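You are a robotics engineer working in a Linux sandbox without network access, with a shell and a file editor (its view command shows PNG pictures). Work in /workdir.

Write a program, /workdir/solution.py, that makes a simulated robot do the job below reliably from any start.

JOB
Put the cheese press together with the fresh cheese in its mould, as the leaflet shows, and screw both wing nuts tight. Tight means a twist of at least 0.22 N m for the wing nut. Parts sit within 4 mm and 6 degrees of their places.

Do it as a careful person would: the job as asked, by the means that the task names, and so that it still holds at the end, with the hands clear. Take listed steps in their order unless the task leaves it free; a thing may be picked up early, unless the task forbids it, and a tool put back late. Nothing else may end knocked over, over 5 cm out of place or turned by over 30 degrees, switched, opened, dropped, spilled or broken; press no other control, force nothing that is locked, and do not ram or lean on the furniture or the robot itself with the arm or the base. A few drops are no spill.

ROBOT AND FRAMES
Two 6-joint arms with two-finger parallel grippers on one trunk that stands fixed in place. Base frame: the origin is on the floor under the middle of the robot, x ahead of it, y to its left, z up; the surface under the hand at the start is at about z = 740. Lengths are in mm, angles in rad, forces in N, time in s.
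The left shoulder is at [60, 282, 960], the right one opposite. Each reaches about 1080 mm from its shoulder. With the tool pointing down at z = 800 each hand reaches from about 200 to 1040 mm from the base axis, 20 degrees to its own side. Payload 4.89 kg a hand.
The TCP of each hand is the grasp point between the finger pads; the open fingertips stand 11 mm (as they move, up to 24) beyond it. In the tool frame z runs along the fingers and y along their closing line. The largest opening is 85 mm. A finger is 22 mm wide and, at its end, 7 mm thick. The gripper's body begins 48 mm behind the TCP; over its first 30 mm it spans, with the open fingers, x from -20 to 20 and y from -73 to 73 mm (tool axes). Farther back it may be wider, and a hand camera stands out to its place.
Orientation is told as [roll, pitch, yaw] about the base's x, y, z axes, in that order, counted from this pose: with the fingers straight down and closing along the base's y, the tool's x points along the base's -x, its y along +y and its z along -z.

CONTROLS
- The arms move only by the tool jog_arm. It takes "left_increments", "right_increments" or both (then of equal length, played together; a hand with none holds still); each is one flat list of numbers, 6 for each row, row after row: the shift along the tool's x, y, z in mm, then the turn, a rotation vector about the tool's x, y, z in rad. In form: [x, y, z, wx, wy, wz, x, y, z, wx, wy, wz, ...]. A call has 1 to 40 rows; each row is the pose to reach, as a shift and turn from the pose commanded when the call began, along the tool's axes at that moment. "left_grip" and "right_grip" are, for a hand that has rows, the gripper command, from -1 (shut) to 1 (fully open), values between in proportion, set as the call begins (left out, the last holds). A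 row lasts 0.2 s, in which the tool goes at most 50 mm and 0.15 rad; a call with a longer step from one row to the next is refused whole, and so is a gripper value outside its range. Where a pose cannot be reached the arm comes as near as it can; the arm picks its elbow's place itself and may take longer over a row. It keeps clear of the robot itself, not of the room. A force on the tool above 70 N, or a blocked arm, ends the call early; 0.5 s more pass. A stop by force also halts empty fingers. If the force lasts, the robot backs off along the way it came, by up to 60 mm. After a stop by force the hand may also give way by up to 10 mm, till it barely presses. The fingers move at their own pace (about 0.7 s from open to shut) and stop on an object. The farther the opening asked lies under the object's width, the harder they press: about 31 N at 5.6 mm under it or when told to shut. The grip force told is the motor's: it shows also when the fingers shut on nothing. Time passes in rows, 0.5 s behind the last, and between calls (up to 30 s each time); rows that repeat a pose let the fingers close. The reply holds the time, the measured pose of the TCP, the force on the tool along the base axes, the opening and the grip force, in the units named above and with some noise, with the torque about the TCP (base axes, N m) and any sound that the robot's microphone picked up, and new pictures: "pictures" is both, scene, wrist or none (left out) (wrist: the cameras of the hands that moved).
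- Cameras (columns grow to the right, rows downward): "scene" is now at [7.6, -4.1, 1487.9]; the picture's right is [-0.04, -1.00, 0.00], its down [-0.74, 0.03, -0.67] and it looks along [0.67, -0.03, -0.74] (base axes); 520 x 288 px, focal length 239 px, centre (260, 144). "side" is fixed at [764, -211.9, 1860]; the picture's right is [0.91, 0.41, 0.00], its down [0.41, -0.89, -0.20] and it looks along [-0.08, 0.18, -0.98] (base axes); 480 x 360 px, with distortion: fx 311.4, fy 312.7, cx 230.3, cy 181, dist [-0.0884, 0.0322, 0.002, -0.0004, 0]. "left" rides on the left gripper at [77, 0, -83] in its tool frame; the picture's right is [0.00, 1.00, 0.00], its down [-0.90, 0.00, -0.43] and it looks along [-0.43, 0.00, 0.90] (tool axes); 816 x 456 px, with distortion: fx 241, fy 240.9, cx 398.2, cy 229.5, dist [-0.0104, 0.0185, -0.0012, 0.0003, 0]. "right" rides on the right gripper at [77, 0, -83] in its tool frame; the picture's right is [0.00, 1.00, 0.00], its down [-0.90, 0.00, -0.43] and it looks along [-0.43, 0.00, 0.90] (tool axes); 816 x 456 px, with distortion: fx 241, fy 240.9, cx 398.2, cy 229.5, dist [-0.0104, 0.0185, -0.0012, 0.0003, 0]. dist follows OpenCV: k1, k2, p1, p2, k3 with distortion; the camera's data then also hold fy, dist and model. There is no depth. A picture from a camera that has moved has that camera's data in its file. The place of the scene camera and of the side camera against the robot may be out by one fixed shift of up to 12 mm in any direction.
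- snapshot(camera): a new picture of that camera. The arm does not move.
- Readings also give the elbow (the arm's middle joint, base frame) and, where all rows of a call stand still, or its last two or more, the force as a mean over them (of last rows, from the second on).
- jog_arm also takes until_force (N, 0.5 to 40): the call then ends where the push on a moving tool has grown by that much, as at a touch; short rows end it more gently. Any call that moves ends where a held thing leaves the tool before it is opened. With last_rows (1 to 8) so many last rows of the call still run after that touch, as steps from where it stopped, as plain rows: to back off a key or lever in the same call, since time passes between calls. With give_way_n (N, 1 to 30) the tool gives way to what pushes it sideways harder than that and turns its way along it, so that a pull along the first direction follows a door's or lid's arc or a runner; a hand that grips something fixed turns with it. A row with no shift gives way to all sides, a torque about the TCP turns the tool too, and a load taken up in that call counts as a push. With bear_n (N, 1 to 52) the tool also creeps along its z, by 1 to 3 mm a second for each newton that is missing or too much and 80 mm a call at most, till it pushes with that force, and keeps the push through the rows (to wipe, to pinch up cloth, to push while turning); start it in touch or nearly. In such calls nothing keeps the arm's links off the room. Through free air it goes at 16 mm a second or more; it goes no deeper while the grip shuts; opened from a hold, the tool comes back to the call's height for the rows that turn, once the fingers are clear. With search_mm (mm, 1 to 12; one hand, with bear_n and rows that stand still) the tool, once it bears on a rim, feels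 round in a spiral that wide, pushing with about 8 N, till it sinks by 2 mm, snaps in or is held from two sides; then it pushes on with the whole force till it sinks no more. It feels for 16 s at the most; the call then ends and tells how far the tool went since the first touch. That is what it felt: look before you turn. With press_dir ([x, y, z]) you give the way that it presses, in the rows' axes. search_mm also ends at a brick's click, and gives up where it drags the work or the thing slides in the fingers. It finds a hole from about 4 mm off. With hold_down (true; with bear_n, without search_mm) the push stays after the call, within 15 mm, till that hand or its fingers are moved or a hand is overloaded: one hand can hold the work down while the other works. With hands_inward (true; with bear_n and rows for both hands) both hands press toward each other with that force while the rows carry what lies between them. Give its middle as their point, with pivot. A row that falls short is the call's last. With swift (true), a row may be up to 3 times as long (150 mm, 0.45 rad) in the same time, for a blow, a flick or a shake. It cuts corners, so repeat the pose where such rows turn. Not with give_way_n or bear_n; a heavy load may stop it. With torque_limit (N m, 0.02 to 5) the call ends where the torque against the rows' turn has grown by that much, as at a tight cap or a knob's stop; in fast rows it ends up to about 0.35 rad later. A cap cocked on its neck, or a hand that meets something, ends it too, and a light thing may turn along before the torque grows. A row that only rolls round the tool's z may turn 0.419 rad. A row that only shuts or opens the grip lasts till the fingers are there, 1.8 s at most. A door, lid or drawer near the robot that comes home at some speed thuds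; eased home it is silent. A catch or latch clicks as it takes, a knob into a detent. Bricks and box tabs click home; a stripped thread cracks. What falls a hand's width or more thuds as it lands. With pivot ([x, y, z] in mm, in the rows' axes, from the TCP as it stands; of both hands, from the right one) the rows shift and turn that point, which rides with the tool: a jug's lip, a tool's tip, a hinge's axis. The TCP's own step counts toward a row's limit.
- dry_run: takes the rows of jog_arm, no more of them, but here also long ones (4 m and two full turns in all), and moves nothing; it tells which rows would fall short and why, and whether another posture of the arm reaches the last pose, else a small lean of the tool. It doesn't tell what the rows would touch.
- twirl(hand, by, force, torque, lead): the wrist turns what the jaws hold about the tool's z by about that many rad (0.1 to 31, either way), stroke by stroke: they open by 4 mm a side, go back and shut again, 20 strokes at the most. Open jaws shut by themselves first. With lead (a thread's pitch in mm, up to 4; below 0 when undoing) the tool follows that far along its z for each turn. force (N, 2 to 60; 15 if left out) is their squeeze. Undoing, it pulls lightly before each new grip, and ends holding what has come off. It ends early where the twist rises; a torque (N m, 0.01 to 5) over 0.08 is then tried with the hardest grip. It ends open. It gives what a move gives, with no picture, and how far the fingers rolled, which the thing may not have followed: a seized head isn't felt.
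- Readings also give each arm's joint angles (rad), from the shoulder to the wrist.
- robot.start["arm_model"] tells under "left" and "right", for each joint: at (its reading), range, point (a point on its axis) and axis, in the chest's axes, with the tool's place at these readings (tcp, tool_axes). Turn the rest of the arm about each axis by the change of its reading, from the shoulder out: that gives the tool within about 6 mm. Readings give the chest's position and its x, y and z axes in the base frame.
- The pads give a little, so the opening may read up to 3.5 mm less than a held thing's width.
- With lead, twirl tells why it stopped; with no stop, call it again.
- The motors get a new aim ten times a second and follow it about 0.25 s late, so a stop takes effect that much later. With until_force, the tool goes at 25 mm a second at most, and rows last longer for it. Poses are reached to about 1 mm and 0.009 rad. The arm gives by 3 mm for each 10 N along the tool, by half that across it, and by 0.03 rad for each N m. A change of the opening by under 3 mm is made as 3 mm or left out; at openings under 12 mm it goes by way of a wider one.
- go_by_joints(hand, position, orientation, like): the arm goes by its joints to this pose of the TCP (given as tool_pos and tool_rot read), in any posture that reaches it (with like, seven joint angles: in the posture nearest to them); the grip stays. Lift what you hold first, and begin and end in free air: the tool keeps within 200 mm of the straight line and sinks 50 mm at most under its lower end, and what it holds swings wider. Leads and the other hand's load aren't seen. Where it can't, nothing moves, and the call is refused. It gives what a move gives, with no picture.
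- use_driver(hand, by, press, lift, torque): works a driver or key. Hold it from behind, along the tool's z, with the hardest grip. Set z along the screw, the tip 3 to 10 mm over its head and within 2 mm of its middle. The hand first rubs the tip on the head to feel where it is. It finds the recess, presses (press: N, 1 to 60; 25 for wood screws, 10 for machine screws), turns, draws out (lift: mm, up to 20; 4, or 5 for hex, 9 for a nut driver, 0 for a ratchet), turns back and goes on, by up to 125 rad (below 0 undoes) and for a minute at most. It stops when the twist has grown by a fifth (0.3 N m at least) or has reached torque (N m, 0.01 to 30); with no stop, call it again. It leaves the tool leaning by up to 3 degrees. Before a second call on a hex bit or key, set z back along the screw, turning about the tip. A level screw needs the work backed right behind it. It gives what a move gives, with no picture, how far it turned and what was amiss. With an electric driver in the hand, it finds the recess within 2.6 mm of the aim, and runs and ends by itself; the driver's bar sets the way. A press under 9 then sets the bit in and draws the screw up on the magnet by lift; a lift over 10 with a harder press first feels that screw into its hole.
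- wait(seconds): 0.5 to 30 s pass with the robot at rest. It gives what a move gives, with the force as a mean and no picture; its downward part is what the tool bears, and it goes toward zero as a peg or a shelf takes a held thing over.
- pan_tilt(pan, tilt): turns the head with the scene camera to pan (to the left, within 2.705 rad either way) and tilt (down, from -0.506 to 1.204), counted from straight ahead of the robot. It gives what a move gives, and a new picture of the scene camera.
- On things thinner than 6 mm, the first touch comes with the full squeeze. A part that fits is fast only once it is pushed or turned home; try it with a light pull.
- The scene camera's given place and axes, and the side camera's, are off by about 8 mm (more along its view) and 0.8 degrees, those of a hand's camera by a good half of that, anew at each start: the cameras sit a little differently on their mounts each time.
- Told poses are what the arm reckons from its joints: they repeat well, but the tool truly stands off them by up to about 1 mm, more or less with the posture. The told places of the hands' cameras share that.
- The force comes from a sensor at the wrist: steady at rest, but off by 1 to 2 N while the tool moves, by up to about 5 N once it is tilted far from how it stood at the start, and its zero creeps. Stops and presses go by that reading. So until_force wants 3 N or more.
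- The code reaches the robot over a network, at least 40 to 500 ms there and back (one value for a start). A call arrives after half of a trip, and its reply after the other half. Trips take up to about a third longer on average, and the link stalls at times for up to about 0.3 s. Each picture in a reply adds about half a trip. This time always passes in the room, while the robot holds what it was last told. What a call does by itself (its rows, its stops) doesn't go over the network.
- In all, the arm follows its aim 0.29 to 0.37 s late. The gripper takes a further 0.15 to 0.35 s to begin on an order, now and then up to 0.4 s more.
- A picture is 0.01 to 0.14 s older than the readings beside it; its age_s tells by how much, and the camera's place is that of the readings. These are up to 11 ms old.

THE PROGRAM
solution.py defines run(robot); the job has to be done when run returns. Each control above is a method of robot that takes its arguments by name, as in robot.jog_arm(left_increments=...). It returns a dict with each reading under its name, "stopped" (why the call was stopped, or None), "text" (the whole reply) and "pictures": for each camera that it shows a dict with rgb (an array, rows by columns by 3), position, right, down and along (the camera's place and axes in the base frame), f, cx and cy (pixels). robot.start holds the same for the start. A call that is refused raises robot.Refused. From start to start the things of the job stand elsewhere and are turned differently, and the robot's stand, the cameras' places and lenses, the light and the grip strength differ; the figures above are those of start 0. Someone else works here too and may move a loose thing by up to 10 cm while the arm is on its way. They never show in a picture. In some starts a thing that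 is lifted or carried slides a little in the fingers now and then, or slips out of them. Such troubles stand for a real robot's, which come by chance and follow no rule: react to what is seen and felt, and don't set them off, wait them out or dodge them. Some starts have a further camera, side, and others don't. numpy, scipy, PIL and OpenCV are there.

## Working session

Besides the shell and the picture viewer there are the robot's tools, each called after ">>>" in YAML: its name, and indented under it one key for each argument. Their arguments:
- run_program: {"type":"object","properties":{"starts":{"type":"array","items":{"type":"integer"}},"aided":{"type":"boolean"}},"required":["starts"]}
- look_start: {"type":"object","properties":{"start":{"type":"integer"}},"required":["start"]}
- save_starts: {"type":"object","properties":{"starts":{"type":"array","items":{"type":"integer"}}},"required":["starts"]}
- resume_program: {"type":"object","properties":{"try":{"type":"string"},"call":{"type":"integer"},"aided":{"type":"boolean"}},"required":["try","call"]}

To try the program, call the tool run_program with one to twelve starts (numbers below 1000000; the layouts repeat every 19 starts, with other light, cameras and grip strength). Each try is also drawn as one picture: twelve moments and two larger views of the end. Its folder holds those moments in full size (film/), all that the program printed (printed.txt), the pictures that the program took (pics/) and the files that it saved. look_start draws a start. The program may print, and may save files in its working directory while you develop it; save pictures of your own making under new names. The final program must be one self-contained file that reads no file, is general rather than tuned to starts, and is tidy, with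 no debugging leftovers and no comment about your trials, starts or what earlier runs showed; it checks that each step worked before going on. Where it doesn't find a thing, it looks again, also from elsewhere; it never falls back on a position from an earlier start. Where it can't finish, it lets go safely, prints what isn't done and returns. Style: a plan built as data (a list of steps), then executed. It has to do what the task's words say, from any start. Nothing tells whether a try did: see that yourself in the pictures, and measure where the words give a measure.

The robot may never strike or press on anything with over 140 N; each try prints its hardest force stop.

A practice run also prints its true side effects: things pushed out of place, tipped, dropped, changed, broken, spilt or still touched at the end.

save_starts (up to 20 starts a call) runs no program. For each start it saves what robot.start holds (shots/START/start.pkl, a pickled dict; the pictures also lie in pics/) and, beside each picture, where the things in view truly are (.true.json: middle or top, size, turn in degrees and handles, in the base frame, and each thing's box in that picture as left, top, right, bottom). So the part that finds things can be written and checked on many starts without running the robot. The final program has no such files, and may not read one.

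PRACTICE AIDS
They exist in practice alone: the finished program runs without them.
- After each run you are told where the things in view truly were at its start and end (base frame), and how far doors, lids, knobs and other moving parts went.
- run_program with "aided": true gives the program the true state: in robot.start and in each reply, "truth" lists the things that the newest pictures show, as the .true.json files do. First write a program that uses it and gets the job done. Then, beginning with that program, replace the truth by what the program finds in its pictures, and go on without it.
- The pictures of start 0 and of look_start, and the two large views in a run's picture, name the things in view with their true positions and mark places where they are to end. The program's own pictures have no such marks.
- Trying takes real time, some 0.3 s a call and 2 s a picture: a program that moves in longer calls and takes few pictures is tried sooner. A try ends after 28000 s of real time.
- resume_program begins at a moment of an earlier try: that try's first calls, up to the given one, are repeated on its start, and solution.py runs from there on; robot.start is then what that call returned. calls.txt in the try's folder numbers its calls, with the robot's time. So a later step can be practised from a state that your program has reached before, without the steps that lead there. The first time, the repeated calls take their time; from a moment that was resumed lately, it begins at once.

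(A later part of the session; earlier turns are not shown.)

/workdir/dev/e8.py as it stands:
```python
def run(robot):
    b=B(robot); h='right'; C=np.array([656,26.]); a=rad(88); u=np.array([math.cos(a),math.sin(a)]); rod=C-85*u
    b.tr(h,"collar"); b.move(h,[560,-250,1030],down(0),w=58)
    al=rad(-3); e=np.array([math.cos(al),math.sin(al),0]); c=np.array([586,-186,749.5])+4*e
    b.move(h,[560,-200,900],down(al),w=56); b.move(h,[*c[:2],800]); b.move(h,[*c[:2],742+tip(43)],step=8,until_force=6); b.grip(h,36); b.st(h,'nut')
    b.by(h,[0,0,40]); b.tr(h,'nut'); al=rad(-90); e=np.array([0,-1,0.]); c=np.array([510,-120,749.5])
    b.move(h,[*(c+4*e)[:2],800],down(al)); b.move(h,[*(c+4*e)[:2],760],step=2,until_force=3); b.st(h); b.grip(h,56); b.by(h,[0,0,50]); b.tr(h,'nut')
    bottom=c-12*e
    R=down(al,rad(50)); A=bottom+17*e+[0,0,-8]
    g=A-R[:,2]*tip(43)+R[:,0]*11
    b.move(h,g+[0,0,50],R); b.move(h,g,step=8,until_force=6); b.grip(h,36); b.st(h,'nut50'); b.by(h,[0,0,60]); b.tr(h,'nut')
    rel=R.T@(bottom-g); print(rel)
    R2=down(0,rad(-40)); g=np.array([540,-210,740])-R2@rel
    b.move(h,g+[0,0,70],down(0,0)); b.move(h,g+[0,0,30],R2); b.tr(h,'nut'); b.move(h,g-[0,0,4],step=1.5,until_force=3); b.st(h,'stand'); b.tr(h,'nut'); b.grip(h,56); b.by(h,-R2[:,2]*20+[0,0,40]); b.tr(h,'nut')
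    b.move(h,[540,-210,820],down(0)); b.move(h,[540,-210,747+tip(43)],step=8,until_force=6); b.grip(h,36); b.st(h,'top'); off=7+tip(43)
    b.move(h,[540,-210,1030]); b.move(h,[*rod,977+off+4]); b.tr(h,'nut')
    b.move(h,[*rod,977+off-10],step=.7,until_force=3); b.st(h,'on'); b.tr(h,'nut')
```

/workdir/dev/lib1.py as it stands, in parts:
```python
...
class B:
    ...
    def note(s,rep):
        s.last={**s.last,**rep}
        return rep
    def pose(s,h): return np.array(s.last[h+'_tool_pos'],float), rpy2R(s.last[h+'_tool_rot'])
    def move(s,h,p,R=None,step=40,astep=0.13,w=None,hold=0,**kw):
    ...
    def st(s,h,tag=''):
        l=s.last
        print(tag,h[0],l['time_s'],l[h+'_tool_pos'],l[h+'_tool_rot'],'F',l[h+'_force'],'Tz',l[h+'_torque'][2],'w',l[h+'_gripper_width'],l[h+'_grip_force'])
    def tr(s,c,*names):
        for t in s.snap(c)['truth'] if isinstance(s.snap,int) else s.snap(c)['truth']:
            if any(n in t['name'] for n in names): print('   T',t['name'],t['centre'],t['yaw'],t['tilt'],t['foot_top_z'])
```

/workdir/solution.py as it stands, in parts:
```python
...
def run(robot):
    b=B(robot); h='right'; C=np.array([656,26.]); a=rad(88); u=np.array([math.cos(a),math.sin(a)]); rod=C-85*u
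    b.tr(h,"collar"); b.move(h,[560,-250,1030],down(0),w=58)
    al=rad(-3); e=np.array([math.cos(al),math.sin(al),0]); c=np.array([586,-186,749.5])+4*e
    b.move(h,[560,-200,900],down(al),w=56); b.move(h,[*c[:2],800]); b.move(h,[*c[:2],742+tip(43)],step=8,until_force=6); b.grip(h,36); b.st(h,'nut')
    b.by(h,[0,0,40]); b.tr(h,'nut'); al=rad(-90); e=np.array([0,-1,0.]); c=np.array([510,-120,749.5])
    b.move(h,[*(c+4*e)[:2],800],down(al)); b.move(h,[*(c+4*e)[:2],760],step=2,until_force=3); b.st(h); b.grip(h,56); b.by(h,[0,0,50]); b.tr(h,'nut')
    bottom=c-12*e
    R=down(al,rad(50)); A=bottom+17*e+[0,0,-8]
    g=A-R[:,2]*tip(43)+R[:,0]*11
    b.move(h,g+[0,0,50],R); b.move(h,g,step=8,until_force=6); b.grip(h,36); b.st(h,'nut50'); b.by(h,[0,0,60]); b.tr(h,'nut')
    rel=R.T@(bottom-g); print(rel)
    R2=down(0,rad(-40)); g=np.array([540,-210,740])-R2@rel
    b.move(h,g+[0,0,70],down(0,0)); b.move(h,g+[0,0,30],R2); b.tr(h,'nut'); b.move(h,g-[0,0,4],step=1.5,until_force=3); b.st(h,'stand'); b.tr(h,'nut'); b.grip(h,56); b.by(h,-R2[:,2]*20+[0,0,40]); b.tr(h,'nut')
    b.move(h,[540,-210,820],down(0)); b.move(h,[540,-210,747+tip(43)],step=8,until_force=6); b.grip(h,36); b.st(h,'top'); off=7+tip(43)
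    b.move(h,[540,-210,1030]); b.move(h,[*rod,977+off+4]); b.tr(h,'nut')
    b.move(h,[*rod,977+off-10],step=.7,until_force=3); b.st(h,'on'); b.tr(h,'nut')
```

>>> resume_program:
  try: "010_start0"
  call: 141
  aided: true

```text
start 0: the program ran to its end; ended at 318 s after 34 calls; force stops 0; side effects: cp nut0 is still touched; picture: runs/012_start0/film.png
truly, at the start (base frame, mm): cheese press base middle [656.0, 26.0, 858.0], turned -92.0 degrees; whey tray middle [510.0, 240.0, 750.0], turned 108.0 degrees; mould strainer middle [557.0, 424.0, 749.0], turned 1.0 degrees; cheese mould middle [779.0, 424.0, 772.0], turned -50.0 degrees; fresh cheese middle [634.0, 234.0, 768.0], turned 109.0 degrees; press follower middle [821.0, 142.0, 757.0], turned -160.0 degrees; pusher block middle [526.0, -291.0, 763.0], turned -12.0 degrees; press bar middle [506.0, -84.0, 749.0], turned 83.0 degrees; spring spacer middle [649.0, -256.0, 747.0], turned -176.0 degrees; press spring middle [602.0, -129.0, 759.0], turned -169.0 degrees; brass collar middle [518.0, -394.0, 744.0], turned -38.0 degrees; spring spacer middle [605.0, -449.0, 747.0], turned 38.0 degrees; press spring middle [787.0, -9.0, 759.0], turned 156.0 degrees; brass collar middle [522.0, -466.0, 744.0], turned -50.0 degrees; wing nut middle [586.0, -186.0, 749.0], turned 87.0 degrees; wing nut middle [636.0, -323.0, 749.0], turned -37.0 degrees
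truly, at the end (base frame, mm): cheese press base middle [656.0, 26.0, 858.0], turned -92.0 degrees; whey tray middle [656.0, 26.0, 781.0], turned -2.0 degrees; mould strainer middle [656.0, 28.0, 784.0], turned -45.0 degrees; cheese mould middle [656.0, 28.0, 812.0], turned -96.0 degrees; press follower middle [656.0, 27.0, 839.0], turned 153.0 degrees; pusher block middle [657.0, 26.0, 855.0], turned 31.0 degrees; press bar middle [656.0, 26.0, 888.0], turned 88.0 degrees; spring spacer middle [652.0, -59.0, 898.0], turned 179.0 degrees; press spring middle [652.0, -61.0, 925.0], turned -159.0 degrees; brass collar middle [652.0, -59.0, 948.0], turned -45.0 degrees; spring spacer middle [605.0, -449.0, 747.0], turned 38.0 degrees; press spring middle [787.0, -9.0, 759.0], turned 156.0 degrees; brass collar middle [522.0, -466.0, 744.0], turned -50.0 degrees; wing nut middle [654.0, -59.0, 988.0], turned 105.0 degrees; wing nut middle [636.0, -323.0, 749.0], turned -37.0 degrees; cheese press leaflet middle [784.0, -315.0, 873.0], turned -90.0 degrees
   T brass collar [652.0, -59.0, 948.0] -45.0 2 [943.0, 952.0]
   T brass collar [522.0, -466.0, 744.0] -50.0 0 [740.0, 748.0]
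nut r 265.6 [590.2, -185.9, 763.8] [0.001, -0.003, -0.056] F [0.9, -0.2, 0.9] Tz 0.04 w 43.2 30.0
   T wing nut [586.0, -186.0, 790.0] 87.0 90 [781.0, 800.0]
   T wing nut [636.0, -323.0, 749.0] -37.0 90 [740.0, 759.0]
  > stopped in row 20 (right hand): the force on the tool changed by as much as was asked; the commanded pose now lies on the row's line, as far along as the tool got
 r 275.0 [510.5, -123.7, 763.7] [0.004, 0.007, -1.569] F [1.1, 0.3, 0.2] Tz 0.05 w 43.2 30.2
   T wing nut [508.0, -119.0, 750.0] 1.0 90 [734.0, 765.0]
   T wing nut [636.0, -323.0, 749.0] -37.0 90 [740.0, 759.0]
nut50 r 285.8 [510.7, -134.3, 764.2] [0.0, 0.878, -1.567] F [1.1, -1.4, -1.6] Tz 0.18 w 43.2 29.7
   T wing nut [510.0, -118.0, 809.0] 2.0 90 [794.0, 824.0]
   T wing nut [636.0, -323.0, 749.0] -37.0 90 [740.0, 759.0]
[ 6.06  0.   29.8 ]
   T wing nut [542.0, -210.0, 781.0] 105.0 2 [768.0, 794.0]
   T wing nut [636.0, -323.0, 749.0] -37.0 90 [740.0, 759.0]
  > stopped in row 22 (right hand): the force on the tool changed by as much as was asked; the commanded pose now lies on the row's line, as far along as the tool got
stand r 298.6 [526.0, -209.9, 768.5] [0.002, -0.698, 0.002] F [0.9, -2.3, -0.3] Tz 0.19 w 43.2 29.6
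   T wing nut [541.0, -210.0, 752.0] 105.0 2 [739.0, 765.0]
   T wing nut [636.0, -323.0, 749.0] -37.0 90 [740.0, 759.0]
   T wing nut [542.0, -210.0, 752.0] 105.0 0 [740.0, 764.0]
   T wing nut [636.0, -323.0, 749.0] -37.0 90 [740.0, 759.0]
top r 309.5 [540.3, -210.1, 768.9] [0.002, 0.0, 0.002] F [0.5, -0.7, -0.1] Tz 0.04 w 43.2 30.1
   T wing nut [654.0, -59.0, 993.0] 105.0 0 [981.0, 1005.0]
   T wing nut [636.0, -323.0, 749.0] -37.0 90 [740.0, 759.0]
  > stopped in row 12 (right hand): the force on the tool changed by as much as was asked; the commanded pose now lies on the row's line, as far along as the tool got
on r 317.1 [652.8, -58.7, 1004.3] [0.002, 0.0, 0.002] F [-0.4, -0.2, 0.8] Tz 0.03 w 43.2 30.0
   T wing nut [654.0, -59.0, 988.0] 105.0 0 [976.0, 1000.0]
   T wing nut [636.0, -323.0, 749.0] -37.0 90 [740.0, 759.0]
```

```bash
cd /workdir
cat > dev/e9.py <<'E'
def run(robot):
    b=B(robot); h='right'
    b.st(h); b.tr(h,'nut')
    def turn(a,n,**kw):
        rows=[x for k in range(n) for x in (0,0,0,0,0,a*(k+1)/n)]
        r=b.note(robot.jog_arm(right_increments=rows,**kw)); b.cmd[h]=b.pose(h); print(r['text'].split('head pan')[-1][25:]); b.st(h)
    turn(0,3,bear_n=4); b.tr(h,'nut')
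    turn(2.8,14,bear_n=4); b.tr(h,'nut')
    r=b.note(robot.twirl(hand=h,by=12,force=20,lead=1.25,torque=0.3)); print(r['text'].split('head pan')[-1][25:]); b.st(h); b.tr(h,'nut')
E
cat dev/lib1.py dev/e9.py > solution.py; tail -1 runs/012_start0/calls.txt
```

```text
175 317.4 s snapshot
```

>>> resume_program:
  try: "012_start0"
  call: 175
  aided: true

```text
start 0: the program ran to its end; ended at 336 s after 7 calls; force stops 0; side effects: none; picture: runs/013_start0/film.png
truly, at the start (base frame, mm): cheese press base middle [656.0, 26.0, 858.0], turned -92.0 degrees; whey tray middle [510.0, 240.0, 750.0], turned 108.0 degrees; mould strainer middle [557.0, 424.0, 749.0], turned 1.0 degrees; cheese mould middle [779.0, 424.0, 772.0], turned -50.0 degrees; fresh cheese middle [634.0, 234.0, 768.0], turned 109.0 degrees; press follower middle [821.0, 142.0, 757.0], turned -160.0 degrees; pusher block middle [526.0, -291.0, 763.0], turned -12.0 degrees; press bar middle [506.0, -84.0, 749.0], turned 83.0 degrees; spring spacer middle [649.0, -256.0, 747.0], turned -176.0 degrees; press spring middle [602.0, -129.0, 759.0], turned -169.0 degrees; brass collar middle [518.0, -394.0, 744.0], turned -38.0 degrees; spring spacer middle [605.0, -449.0, 747.0], turned 38.0 degrees; press spring middle [787.0, -9.0, 759.0], turned 156.0 degrees; brass collar middle [522.0, -466.0, 744.0], turned -50.0 degrees; wing nut middle [586.0, -186.0, 749.0], turned 87.0 degrees; wing nut middle [636.0, -323.0, 749.0], turned -37.0 degrees
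truly, at the end (base frame, mm): cheese press base middle [656.0, 26.0, 858.0], turned -92.0 degrees; whey tray middle [657.0, 26.0, 781.0], turned -2.0 degrees; mould strainer middle [657.0, 28.0, 784.0], turned -45.0 degrees; cheese mould middle [657.0, 27.0, 812.0], turned -96.0 degrees; press follower middle [657.0, 26.0, 839.0], turned 153.0 degrees; pusher block middle [657.0, 25.0, 855.0], turned 31.0 degrees; press bar middle [657.0, 26.0, 887.0], turned 88.0 degrees; spring spacer middle [592.0, -202.0, 747.0], turned 155.0 degrees; press spring middle [601.0, -130.0, 759.0], turned -170.0 degrees; brass collar middle [518.0, -394.0, 744.0], turned -38.0 degrees; spring spacer middle [605.0, -449.0, 747.0], turned 38.0 degrees; press spring middle [787.0, -9.0, 759.0], turned 156.0 degrees; brass collar middle [625.0, -100.0, 744.0], turned -148.0 degrees; wing nut middle [574.0, -179.0, 749.0], turned 67.0 degrees; wing nut middle [636.0, -323.0, 749.0], turned -37.0 degrees; cheese press leaflet middle [784.0, -315.0, 873.0], turned -90.0 degrees
 r 326.8 [656.0, -86.4, 1012.7] [-0.066, -0.009, 0.011] F [-1.0, -0.6, 0.2] Tz 0.04 w 36.0 0.1
   T wing nut [574.0, -179.0, 749.0] 67.0 123 [735.0, 764.0]
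   T wing nut [636.0, -323.0, 749.0] -37.0 90 [740.0, 759.0]
rdest press of base, trunk or arm so far: 49 N
stops so far: 2
 r 328.7 [655.8, -87.2, 1008.1] [-0.066, -0.009, 0.011] F [0.0, -0.9, 0.9] Tz 0.02 w 36.0 0.2
   T wing nut [574.0, -179.0, 749.0] 67.0 123 [735.0, 764.0]
   T wing nut [636.0, -323.0, 749.0] -37.0 90 [740.0, 759.0]
rdest press of base, trunk or arm so far: 49 N
stops so far: 2
 r 332.7 [655.8, -89.4, 990.6] [0.059, -0.019, -2.728] F [-4.0, -1.4, 1.7] Tz 0.12 w 36.4 0.5
   T wing nut [574.0, -179.0, 749.0] 67.0 123 [735.0, 764.0]
   T wing nut [636.0, -323.0, 749.0] -37.0 90 [740.0, 759.0]
rdest press of base, trunk or arm so far: 49 N
stops so far: 2
fingers rolled: 0.0
strokes: 0
stopped: the jaws are shut, and hold nothing
 r 335.9 [655.9, -91.1, 990.4] [0.057, -0.021, -2.73] F [-0.4, -0.6, 0.7] Tz 0.04 w 0.0 23.0
   T wing nut [574.0, -179.0, 749.0] 67.0 123 [735.0, 764.0]
   T wing nut [636.0, -323.0, 749.0] -37.0 90 [740.0, 759.0]
```

```bash
cd /workdir; python3 - <<'E'
s=open('dev/e8.py').read().replace('b.tr(h,"collar"); ','').replace("b.move(h,[*rod,977+off+4])","b.move(h,[*(rod-[1,0]),977+off+4])").replace("b.move(h,[*rod,977+off-10]","b.move(h,[*(rod-[1,0]),977+off-10]")
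t=open('dev/e9.py').read().split("h='right'\n")[1].replace("r['text'].split('head pan')[-1][25:]","r['text'].split('head pan')[-1].split('\\n')[1:]")
open('dev/e10.py','w').write(s+t)
l=open('dev/lib1.py').read().replace("if any(n in t['name'] for n in names):","if any(n in t['name'] for n in names) and t['centre'][:2]!=[636,-323]:")
open('dev/lib1.py','w').write(l)
E
cat dev/lib1.py dev/e10.py > solution.py
```

```text
(no output)
```

>>> run_program:
  starts: [0]
  aided: true

```text
start 0: the program ran to its end; ended at 80 s after 40 calls; force stops 0; side effects: none; picture: runs/014_start0/film.png
truly, at the start (base frame, mm): cheese press base middle [656.0, 26.0, 858.0], turned -92.0 degrees; whey tray middle [510.0, 240.0, 750.0], turned 108.0 degrees; mould strainer middle [557.0, 424.0, 749.0], turned 1.0 degrees; cheese mould middle [779.0, 424.0, 772.0], turned -50.0 degrees; fresh cheese middle [634.0, 234.0, 768.0], turned 109.0 degrees; press follower middle [821.0, 142.0, 757.0], turned -160.0 degrees; pusher block middle [526.0, -291.0, 763.0], turned -12.0 degrees; press bar middle [506.0, -84.0, 749.0], turned 83.0 degrees; spring spacer middle [649.0, -256.0, 747.0], turned -176.0 degrees; press spring middle [602.0, -129.0, 759.0], turned -169.0 degrees; brass collar middle [518.0, -394.0, 744.0], turned -38.0 degrees; spring spacer middle [605.0, -449.0, 747.0], turned 38.0 degrees; press spring middle [787.0, -9.0, 759.0], turned 156.0 degrees; brass collar middle [522.0, -466.0, 744.0], turned -50.0 degrees; wing nut middle [586.0, -186.0, 749.0], turned 87.0 degrees; wing nut middle [636.0, -323.0, 749.0], turned -37.0 degrees
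truly, at the end (base frame, mm): cheese press base middle [656.0, 26.0, 858.0], turned -92.0 degrees; whey tray middle [510.0, 240.0, 750.0], turned 108.0 degrees; mould strainer middle [557.0, 424.0, 749.0], turned 1.0 degrees; cheese mould middle [779.0, 424.0, 772.0], turned -50.0 degrees; fresh cheese middle [634.0, 234.0, 768.0], turned 109.0 degrees; press follower middle [821.0, 142.0, 757.0], turned -160.0 degrees; pusher block middle [526.0, -291.0, 763.0], turned -12.0 degrees; press bar middle [511.0, -84.0, 749.0], turned 85.0 degrees; spring spacer middle [649.0, -256.0, 747.0], turned -176.0 degrees; press spring middle [602.0, -129.0, 759.0], turned -169.0 degrees; brass collar middle [518.0, -394.0, 744.0], turned -38.0 degrees; spring spacer middle [605.0, -449.0, 747.0], turned 38.0 degrees; press spring middle [787.0, -9.0, 759.0], turned 156.0 degrees; brass collar middle [522.0, -466.0, 744.0], turned -50.0 degrees; wing nut middle [867.0, -127.0, 753.0], turned 58.0 degrees; wing nut middle [636.0, -323.0, 749.0], turned -37.0 degrees
nut r 8.9 [590.5, -186.3, 764.3] [0.001, 0.0, -0.054] F [0.3, -1.2, 0.5] Tz 0.0 w 43.2 30.2
   T wing nut [585.0, -186.0, 789.0] 87.0 90 [780.0, 799.0]
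  > stopped in row 11 (right hand): the force on the tool changed by as much as was asked; the commanded pose now lies on the row's line, as far along as the tool got
 r 16.6 [510.6, -124.0, 782.4] [0.0, 0.002, -1.569] F [0.0, -0.2, 1.2] Tz 0.0 w 43.2 30.2
   T wing nut [514.0, -119.0, 768.0] 0.0 90 [752.0, 783.0]
  > stopped in row 7 (right hand): the force on the tool changed by as much as was asked; the commanded pose now lies on the row's line, as far along as the tool got
nut50 r 26.4 [510.7, -134.7, 777.4] [-0.002, 0.875, -1.569] F [0.9, -1.8, -2.0] Tz 0.16 w 43.5 30.2
   T wing nut [511.0, -116.0, 828.0] -5.0 90 [813.0, 842.0]
[ 6.06  0.   29.8 ]
   T wing nut [536.0, -209.0, 779.0] 76.0 5 [765.0, 793.0]
  > stopped in row 20 (right hand): the force on the tool changed by as much as was asked; the commanded pose now lies on the row's line, as far along as the tool got
stand r 38.6 [525.8, -209.6, 770.8] [-0.002, -0.698, 0.002] F [0.6, -2.0, -0.2] Tz 0.14 w 43.5 30.3
   T wing nut [536.0, -209.0, 753.0] 76.0 5 [739.0, 767.0]
   T wing nut [536.0, -209.0, 752.0] 76.0 0 [740.0, 764.0]
top r 48.9 [540.6, -210.2, 769.5] [0.0, -0.003, 0.0] F [-0.5, -0.2, 2.9] Tz 0.01 w 43.2 30.1
   T wing nut [647.0, -59.0, 993.0] 75.0 0 [981.0, 1005.0]
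  > stopped in row 9 (right hand): the force on the tool changed by as much as was asked; the commanded pose now lies on the row's line, as far along as the tool got
on r 55.8 [652.2, -58.9, 1006.2] [0.0, -0.002, 0.0] F [0.9, -0.9, 0.6] Tz 0.0 w 43.2 29.8
   T wing nut [647.0, -59.0, 989.0] 75.0 0 [977.0, 1001.0]
 r 55.8 [652.2, -58.9, 1006.2] [0.0, -0.002, 0.0] F [0.9, -0.9, 0.6] Tz 0.0 w 43.2 29.8
   T wing nut [647.0, -59.0, 989.0] 75.0 0 [977.0, 1001.0]
[]
 r 57.9 [652.1, -58.9, 1006.2] [0.0, -0.003, 0.0] F [0.6, -1.4, 3.9] Tz 0.0 w 43.2 30.1
   T wing nut [647.0, -59.0, 989.0] 75.0 0 [977.0, 1001.0]
[]
 r 61.8 [652.9, -59.7, 1006.4] [-0.007, 0.003, -2.712] F [-1.1, 0.6, 4.0] Tz 0.01 w 43.2 29.6
   T wing nut [657.0, -58.0, 989.0] -80.0 1 [977.0, 1001.0]
['heard: thud', 'fingers rolled: 0.0', 'strokes: 0', 'stopped: the grip shut on nothing']
 r 79.8 [653.0, -59.9, 1003.2] [0.0, 0.005, 0.424] F [0.4, -1.0, 0.3] Tz 0.02 w 0.0 23.2
   T wing nut [867.0, -127.0, 753.0] 58.0 90 [737.0, 768.0]
```

```bash
cd /workdir; python3 - <<'E'
s=open('dev/e10.py').read()
s=s.replace("c=np.array([510,-120,749.5])","c=np.array([560,-225,749.5])").replace("b.move(h,g+[0,0,50],R); b.move(h,g,step=8","b.move(h,g+[0,0,70],R); b.move(h,g,step=8")
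s=s.replace("c=np.array([560,-225,749.5])","c=np.array([570,-190,749.5])")
s=s.replace("    b.move(h,[*(rod-[1,0]),977+off-10]","    t=[t for t in b.last['truth'] if t['name']=='wing nut' and t['centre'][2]>900][0]; rod=rod+rod-t['centre'][:2]; b.move(h,[*(rod-[1,0]),977+off+3]); b.tr(h,'nut')\n    b.move(h,[*(rod-[1,0]),977+off-10]")
open('dev/e10.py','w').write(s)
E
cat dev/lib1.py dev/e10.py > solution.py
```

```text
(no output)
```

>>> run_program:
  starts: [0]
  aided: true

```text
start 0: the program crashed; ended at 57 s after 31 calls; force stops 0; side effects: none; picture: runs/015_start0/film.png
truly, at the start (base frame, mm): cheese press base middle [656.0, 26.0, 858.0], turned -92.0 degrees; whey tray middle [510.0, 240.0, 750.0], turned 108.0 degrees; mould strainer middle [557.0, 424.0, 749.0], turned 1.0 degrees; cheese mould middle [779.0, 424.0, 772.0], turned -50.0 degrees; fresh cheese middle [634.0, 234.0, 768.0], turned 109.0 degrees; press follower middle [821.0, 142.0, 757.0], turned -160.0 degrees; pusher block middle [526.0, -291.0, 763.0], turned -12.0 degrees; press bar middle [506.0, -84.0, 749.0], turned 83.0 degrees; spring spacer middle [649.0, -256.0, 747.0], turned -176.0 degrees; press spring middle [602.0, -129.0, 759.0], turned -169.0 degrees; brass collar middle [518.0, -394.0, 744.0], turned -38.0 degrees; spring spacer middle [605.0, -449.0, 747.0], turned 38.0 degrees; press spring middle [787.0, -9.0, 759.0], turned 156.0 degrees; brass collar middle [522.0, -466.0, 744.0], turned -50.0 degrees; wing nut middle [586.0, -186.0, 749.0], turned 87.0 degrees; wing nut middle [636.0, -323.0, 749.0], turned -37.0 degrees
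truly, at the end (base frame, mm): cheese press base middle [656.0, 26.0, 858.0], turned -92.0 degrees; whey tray middle [510.0, 240.0, 750.0], turned 108.0 degrees; mould strainer middle [557.0, 424.0, 749.0], turned 1.0 degrees; cheese mould middle [779.0, 424.0, 772.0], turned -50.0 degrees; fresh cheese middle [634.0, 234.0, 768.0], turned 109.0 degrees; press follower middle [821.0, 142.0, 757.0], turned -160.0 degrees; pusher block middle [526.0, -291.0, 763.0], turned -12.0 degrees; press bar middle [506.0, -84.0, 749.0], turned 83.0 degrees; spring spacer middle [649.0, -256.0, 747.0], turned -176.0 degrees; press spring middle [602.0, -129.0, 759.0], turned -169.0 degrees; brass collar middle [518.0, -394.0, 744.0], turned -38.0 degrees; spring spacer middle [605.0, -449.0, 747.0], turned 38.0 degrees; press spring middle [787.0, -9.0, 759.0], turned 156.0 degrees; brass collar middle [522.0, -466.0, 744.0], turned -50.0 degrees; wing nut middle [574.0, -189.0, 750.0], turned 0.0 degrees; wing nut middle [636.0, -323.0, 749.0], turned -37.0 degrees
nut r 9.3 [590.6, -186.3, 764.1] [0.002, 0.0, -0.054] F [0.6, -0.6, 0.1] Tz 0.02 w 43.2 30.1
   T wing nut [586.0, -186.0, 790.0] 87.0 90 [780.0, 799.0]
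  > stopped in row 20 (right hand): the force on the tool changed by as much as was asked; the commanded pose now lies on the row's line, as far along as the tool got
 r 18.7 [570.6, -194.1, 764.0] [0.003, 0.0, -1.569] F [0.1, -0.6, 1.2] Tz 0.01 w 43.2 29.4
   T wing nut [574.0, -189.0, 750.0] 0.0 90 [734.0, 765.0]
  > stopped in row 7 (right hand): the arm was blocked (forearm on something outside); the commanded pose is now the measured one
  > stopped in row 7 (right hand): the arm was blocked; the commanded pose is now the measured one
nut50 r 29.2 [567.3, -189.1, 787.2] [0.005, 0.838, -1.556] F [1.0, -1.6, -1.8] Tz 0.14 w 35.5 0.0
   T wing nut [574.0, -189.0, 750.0] 0.0 90 [734.0, 765.0]
[ 6.06  0.   29.8 ]
   T wing nut [574.0, -189.0, 750.0] 0.0 90 [734.0, 765.0]
  > stopped in row 23 (right hand): the force on the tool changed by as much as was asked; the commanded pose now lies on the row's line, as far along as the tool got
stand r 42.3 [525.2, -209.6, 764.6] [-0.004, -0.698, 0.002] F [1.5, -2.0, 0.4] Tz 0.12 w 35.5 0.0
   T wing nut [574.0, -189.0, 750.0] 0.0 90 [734.0, 765.0]
   T wing nut [574.0, -189.0, 750.0] 0.0 90 [734.0, 765.0]
top r 52.4 [540.0, -209.5, 768.9] [-0.005, -0.002, 0.0] F [0.6, 0.1, 0.8] Tz 0.0 w 35.5 0.0
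   T wing nut [574.0, -189.0, 750.0] 0.0 90 [734.0, 765.0]
Traceback (most recent call last):
  File "solution.py", line 63, in run
    t=[t for t in b.last['truth'] if t['name']=='wing nut' and t['centre'][2]>900][0]; rod=rod+rod-t['centre'][:2]; b.move(h,[*(rod-[1,0]),977+off+3]); b.tr(h,'nut')
      ~~~~~~~~~~~~~~~~~~~~~~~~~~~~~~~~~~~~~~~~~~~~~~~~~~~~~~~~~~~~~~~~~~~~~~~~~~~~^^^
IndexError: list index out of range
```

```bash
cd /workdir; python3 - <<'E'
s=open('dev/e10.py').read()
s=s.replace("al=rad(-90); e=np.array([0,-1,0.]); c=np.array([570,-190,749.5])","al=rad(110); e=np.array([math.cos(al),math.sin(al),0.]); c=np.array([585,-235,749.5])")
s=s.replace("    bottom=c-12*e","    c=np.array([t for t in b.last['truth'] if t['name']=='wing nut' and t['centre'][1]>-300][0]['centre']); bottom=c-12*e")
s=s.replace("540,-210","570,-220")
open('dev/e10.py','w').write(s)
E
cat dev/lib1.py dev/e10.py > solution.py
```

```text
(no output)
```

>>> run_program:
  starts: [0]
  aided: true

```text
start 0: the program crashed; ended at 57 s after 31 calls; force stops 0; side effects: none; picture: runs/016_start0/film.png
truly, at the start (base frame, mm): cheese press base middle [656.0, 26.0, 858.0], turned -92.0 degrees; whey tray middle [510.0, 240.0, 750.0], turned 108.0 degrees; mould strainer middle [557.0, 424.0, 749.0], turned 1.0 degrees; cheese mould middle [779.0, 424.0, 772.0], turned -50.0 degrees; fresh cheese middle [634.0, 234.0, 768.0], turned 109.0 degrees; press follower middle [821.0, 142.0, 757.0], turned -160.0 degrees; pusher block middle [526.0, -291.0, 763.0], turned -12.0 degrees; press bar middle [506.0, -84.0, 749.0], turned 83.0 degrees; spring spacer middle [649.0, -256.0, 747.0], turned -176.0 degrees; press spring middle [602.0, -129.0,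 759.0], turned -169.0 degrees; brass collar middle [518.0, -394.0, 744.0], turned -38.0 degrees; spring spacer middle [605.0, -449.0, 747.0], turned 38.0 degrees; press spring middle [787.0, -9.0, 759.0], turned 156.0 degrees; brass collar middle [522.0, -466.0, 744.0], turned -50.0 degrees; wing nut middle [586.0, -186.0, 749.0], turned 87.0 degrees; wing nut middle [636.0, -323.0, 749.0], turned -37.0 degrees
truly, at the end (base frame, mm): cheese press base middle [656.0, 26.0, 858.0], turned -92.0 degrees; whey tray middle [510.0, 240.0, 750.0], turned 108.0 degrees; mould strainer middle [557.0, 424.0, 749.0], turned 1.0 degrees; cheese mould middle [779.0, 424.0, 772.0], turned -50.0 degrees; fresh cheese middle [634.0, 234.0, 768.0], turned 109.0 degrees; press follower middle [821.0, 142.0, 757.0], turned -160.0 degrees; pusher block middle [526.0, -301.0, 763.0], turned -8.0 degrees; press bar middle [506.0, -84.0, 749.0], turned 83.0 degrees; spring spacer middle [649.0, -255.0, 747.0], turned -176.0 degrees; press spring middle [602.0, -129.0, 759.0], turned -169.0 degrees; brass collar middle [518.0, -394.0, 744.0], turned -38.0 degrees; spring spacer middle [605.0, -449.0, 747.0], turned 38.0 degrees; press spring middle [787.0, -9.0, 759.0], turned 156.0 degrees; brass collar middle [522.0, -466.0, 744.0], turned -50.0 degrees; wing nut middle [641.0, -276.0, 750.0], turned -18.0 degrees; wing nut middle [634.0, -323.0, 749.0], turned -36.0 degrees
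nut r 8.9 [590.5, -186.3, 764.3] [0.001, 0.0, -0.054] F [0.3, -1.2, 0.5] Tz 0.0 w 43.2 30.2
   T wing nut [585.0, -186.0, 789.0] 87.0 90 [780.0, 799.0]
  > stopped in row 20 (right hand): the force on the tool changed by as much as was asked; the commanded pose now lies on the row's line, as far along as the tool got
 r 18.9 [584.2, -230.9, 764.4] [0.0, -0.004, 1.914] F [0.0, -0.8, 1.0] Tz 0.03 w 43.2 30.2
   T wing nut [583.0, -236.0, 750.0] -161.0 90 [734.0, 765.0]
nut50 r 30.1 [578.5, -222.4, 765.0] [0.002, 0.874, 1.921] F [-1.2, -0.3, 1.5] Tz 0.02 w 42.8 29.7
   T wing nut [584.0, -236.0, 809.0] -160.0 91 [794.0, 824.0]
[ 6.06  0.   29.8 ]
  > stopped in row 11 (right hand): the held thing left the tool; the commanded pose is now the measured one
   T wing nut [641.0, -276.0, 750.0] -18.0 90 [734.0, 765.0]
   T wing nut [634.0, -323.0, 749.0] -36.0 90 [734.0, 764.0]
  > stopped in row 23 (right hand): the force on the tool changed by as much as was asked; the commanded pose now lies on the row's line, as far along as the tool got
stand r 42.9 [555.3, -220.1, 764.7] [-0.002, -0.695, 0.003] F [1.2, -1.8, 0.6] Tz 0.1 w 36.4 0.1
   T wing nut [641.0, -276.0, 750.0] -18.0 90 [734.0, 765.0]
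   T wing nut [634.0, -323.0, 749.0] -36.0 90 [734.0, 764.0]
   T wing nut [641.0, -276.0, 750.0] -18.0 90 [734.0, 765.0]
   T wing nut [634.0, -323.0, 749.0] -36.0 90 [734.0, 764.0]
top r 52.4 [570.3, -219.6, 768.8] [-0.003, -0.003, 0.002] F [-0.4, -0.9, 0.8] Tz 0.01 w 36.4 0.0
   T wing nut [641.0, -276.0, 750.0] -18.0 90 [734.0, 765.0]
   T wing nut [634.0, -323.0, 749.0] -36.0 90 [734.0, 764.0]
Traceback (most recent call last):
  File "solution.py", line 63, in run
    t=[t for t in b.last['truth'] if t['name']=='wing nut' and t['centre'][2]>900][0]; rod=rod+rod-t['centre'][:2]; b.move(h,[*(rod-[1,0]),977+off+3]); b.tr(h,'nut')
      ~~~~~~~~~~~~~~~~~~~~~~~~~~~~~~~~~~~~~~~~~~~~~~~~~~~~~~~~~~~~~~~~~~~~~~~~~~~~^^^
IndexError: list index out of range
```

```bash
cd /workdir; ls; ls dev runs
```

```text
dev
pics
runs
shots
show.py
solution.py
start0
v
dev:
ba.py
cal0.pkl
camu.py
e1.py
e10.py
e2.py
e3.py
e4.py
e5.py
e6.py
e7.py
e8.py
e9.py
lib0.py
lib1.py
m1.py
m2.py
m3.py
mont.py
plot.py
tr.py
v1.py

runs:
002_start0
003_start0
004_start0
005_start0
006_start0
007_start0
008_start0
009_start0
010_start0
011_start0
012_start0
013_start0
014_start0
015_start0
016_start0
```

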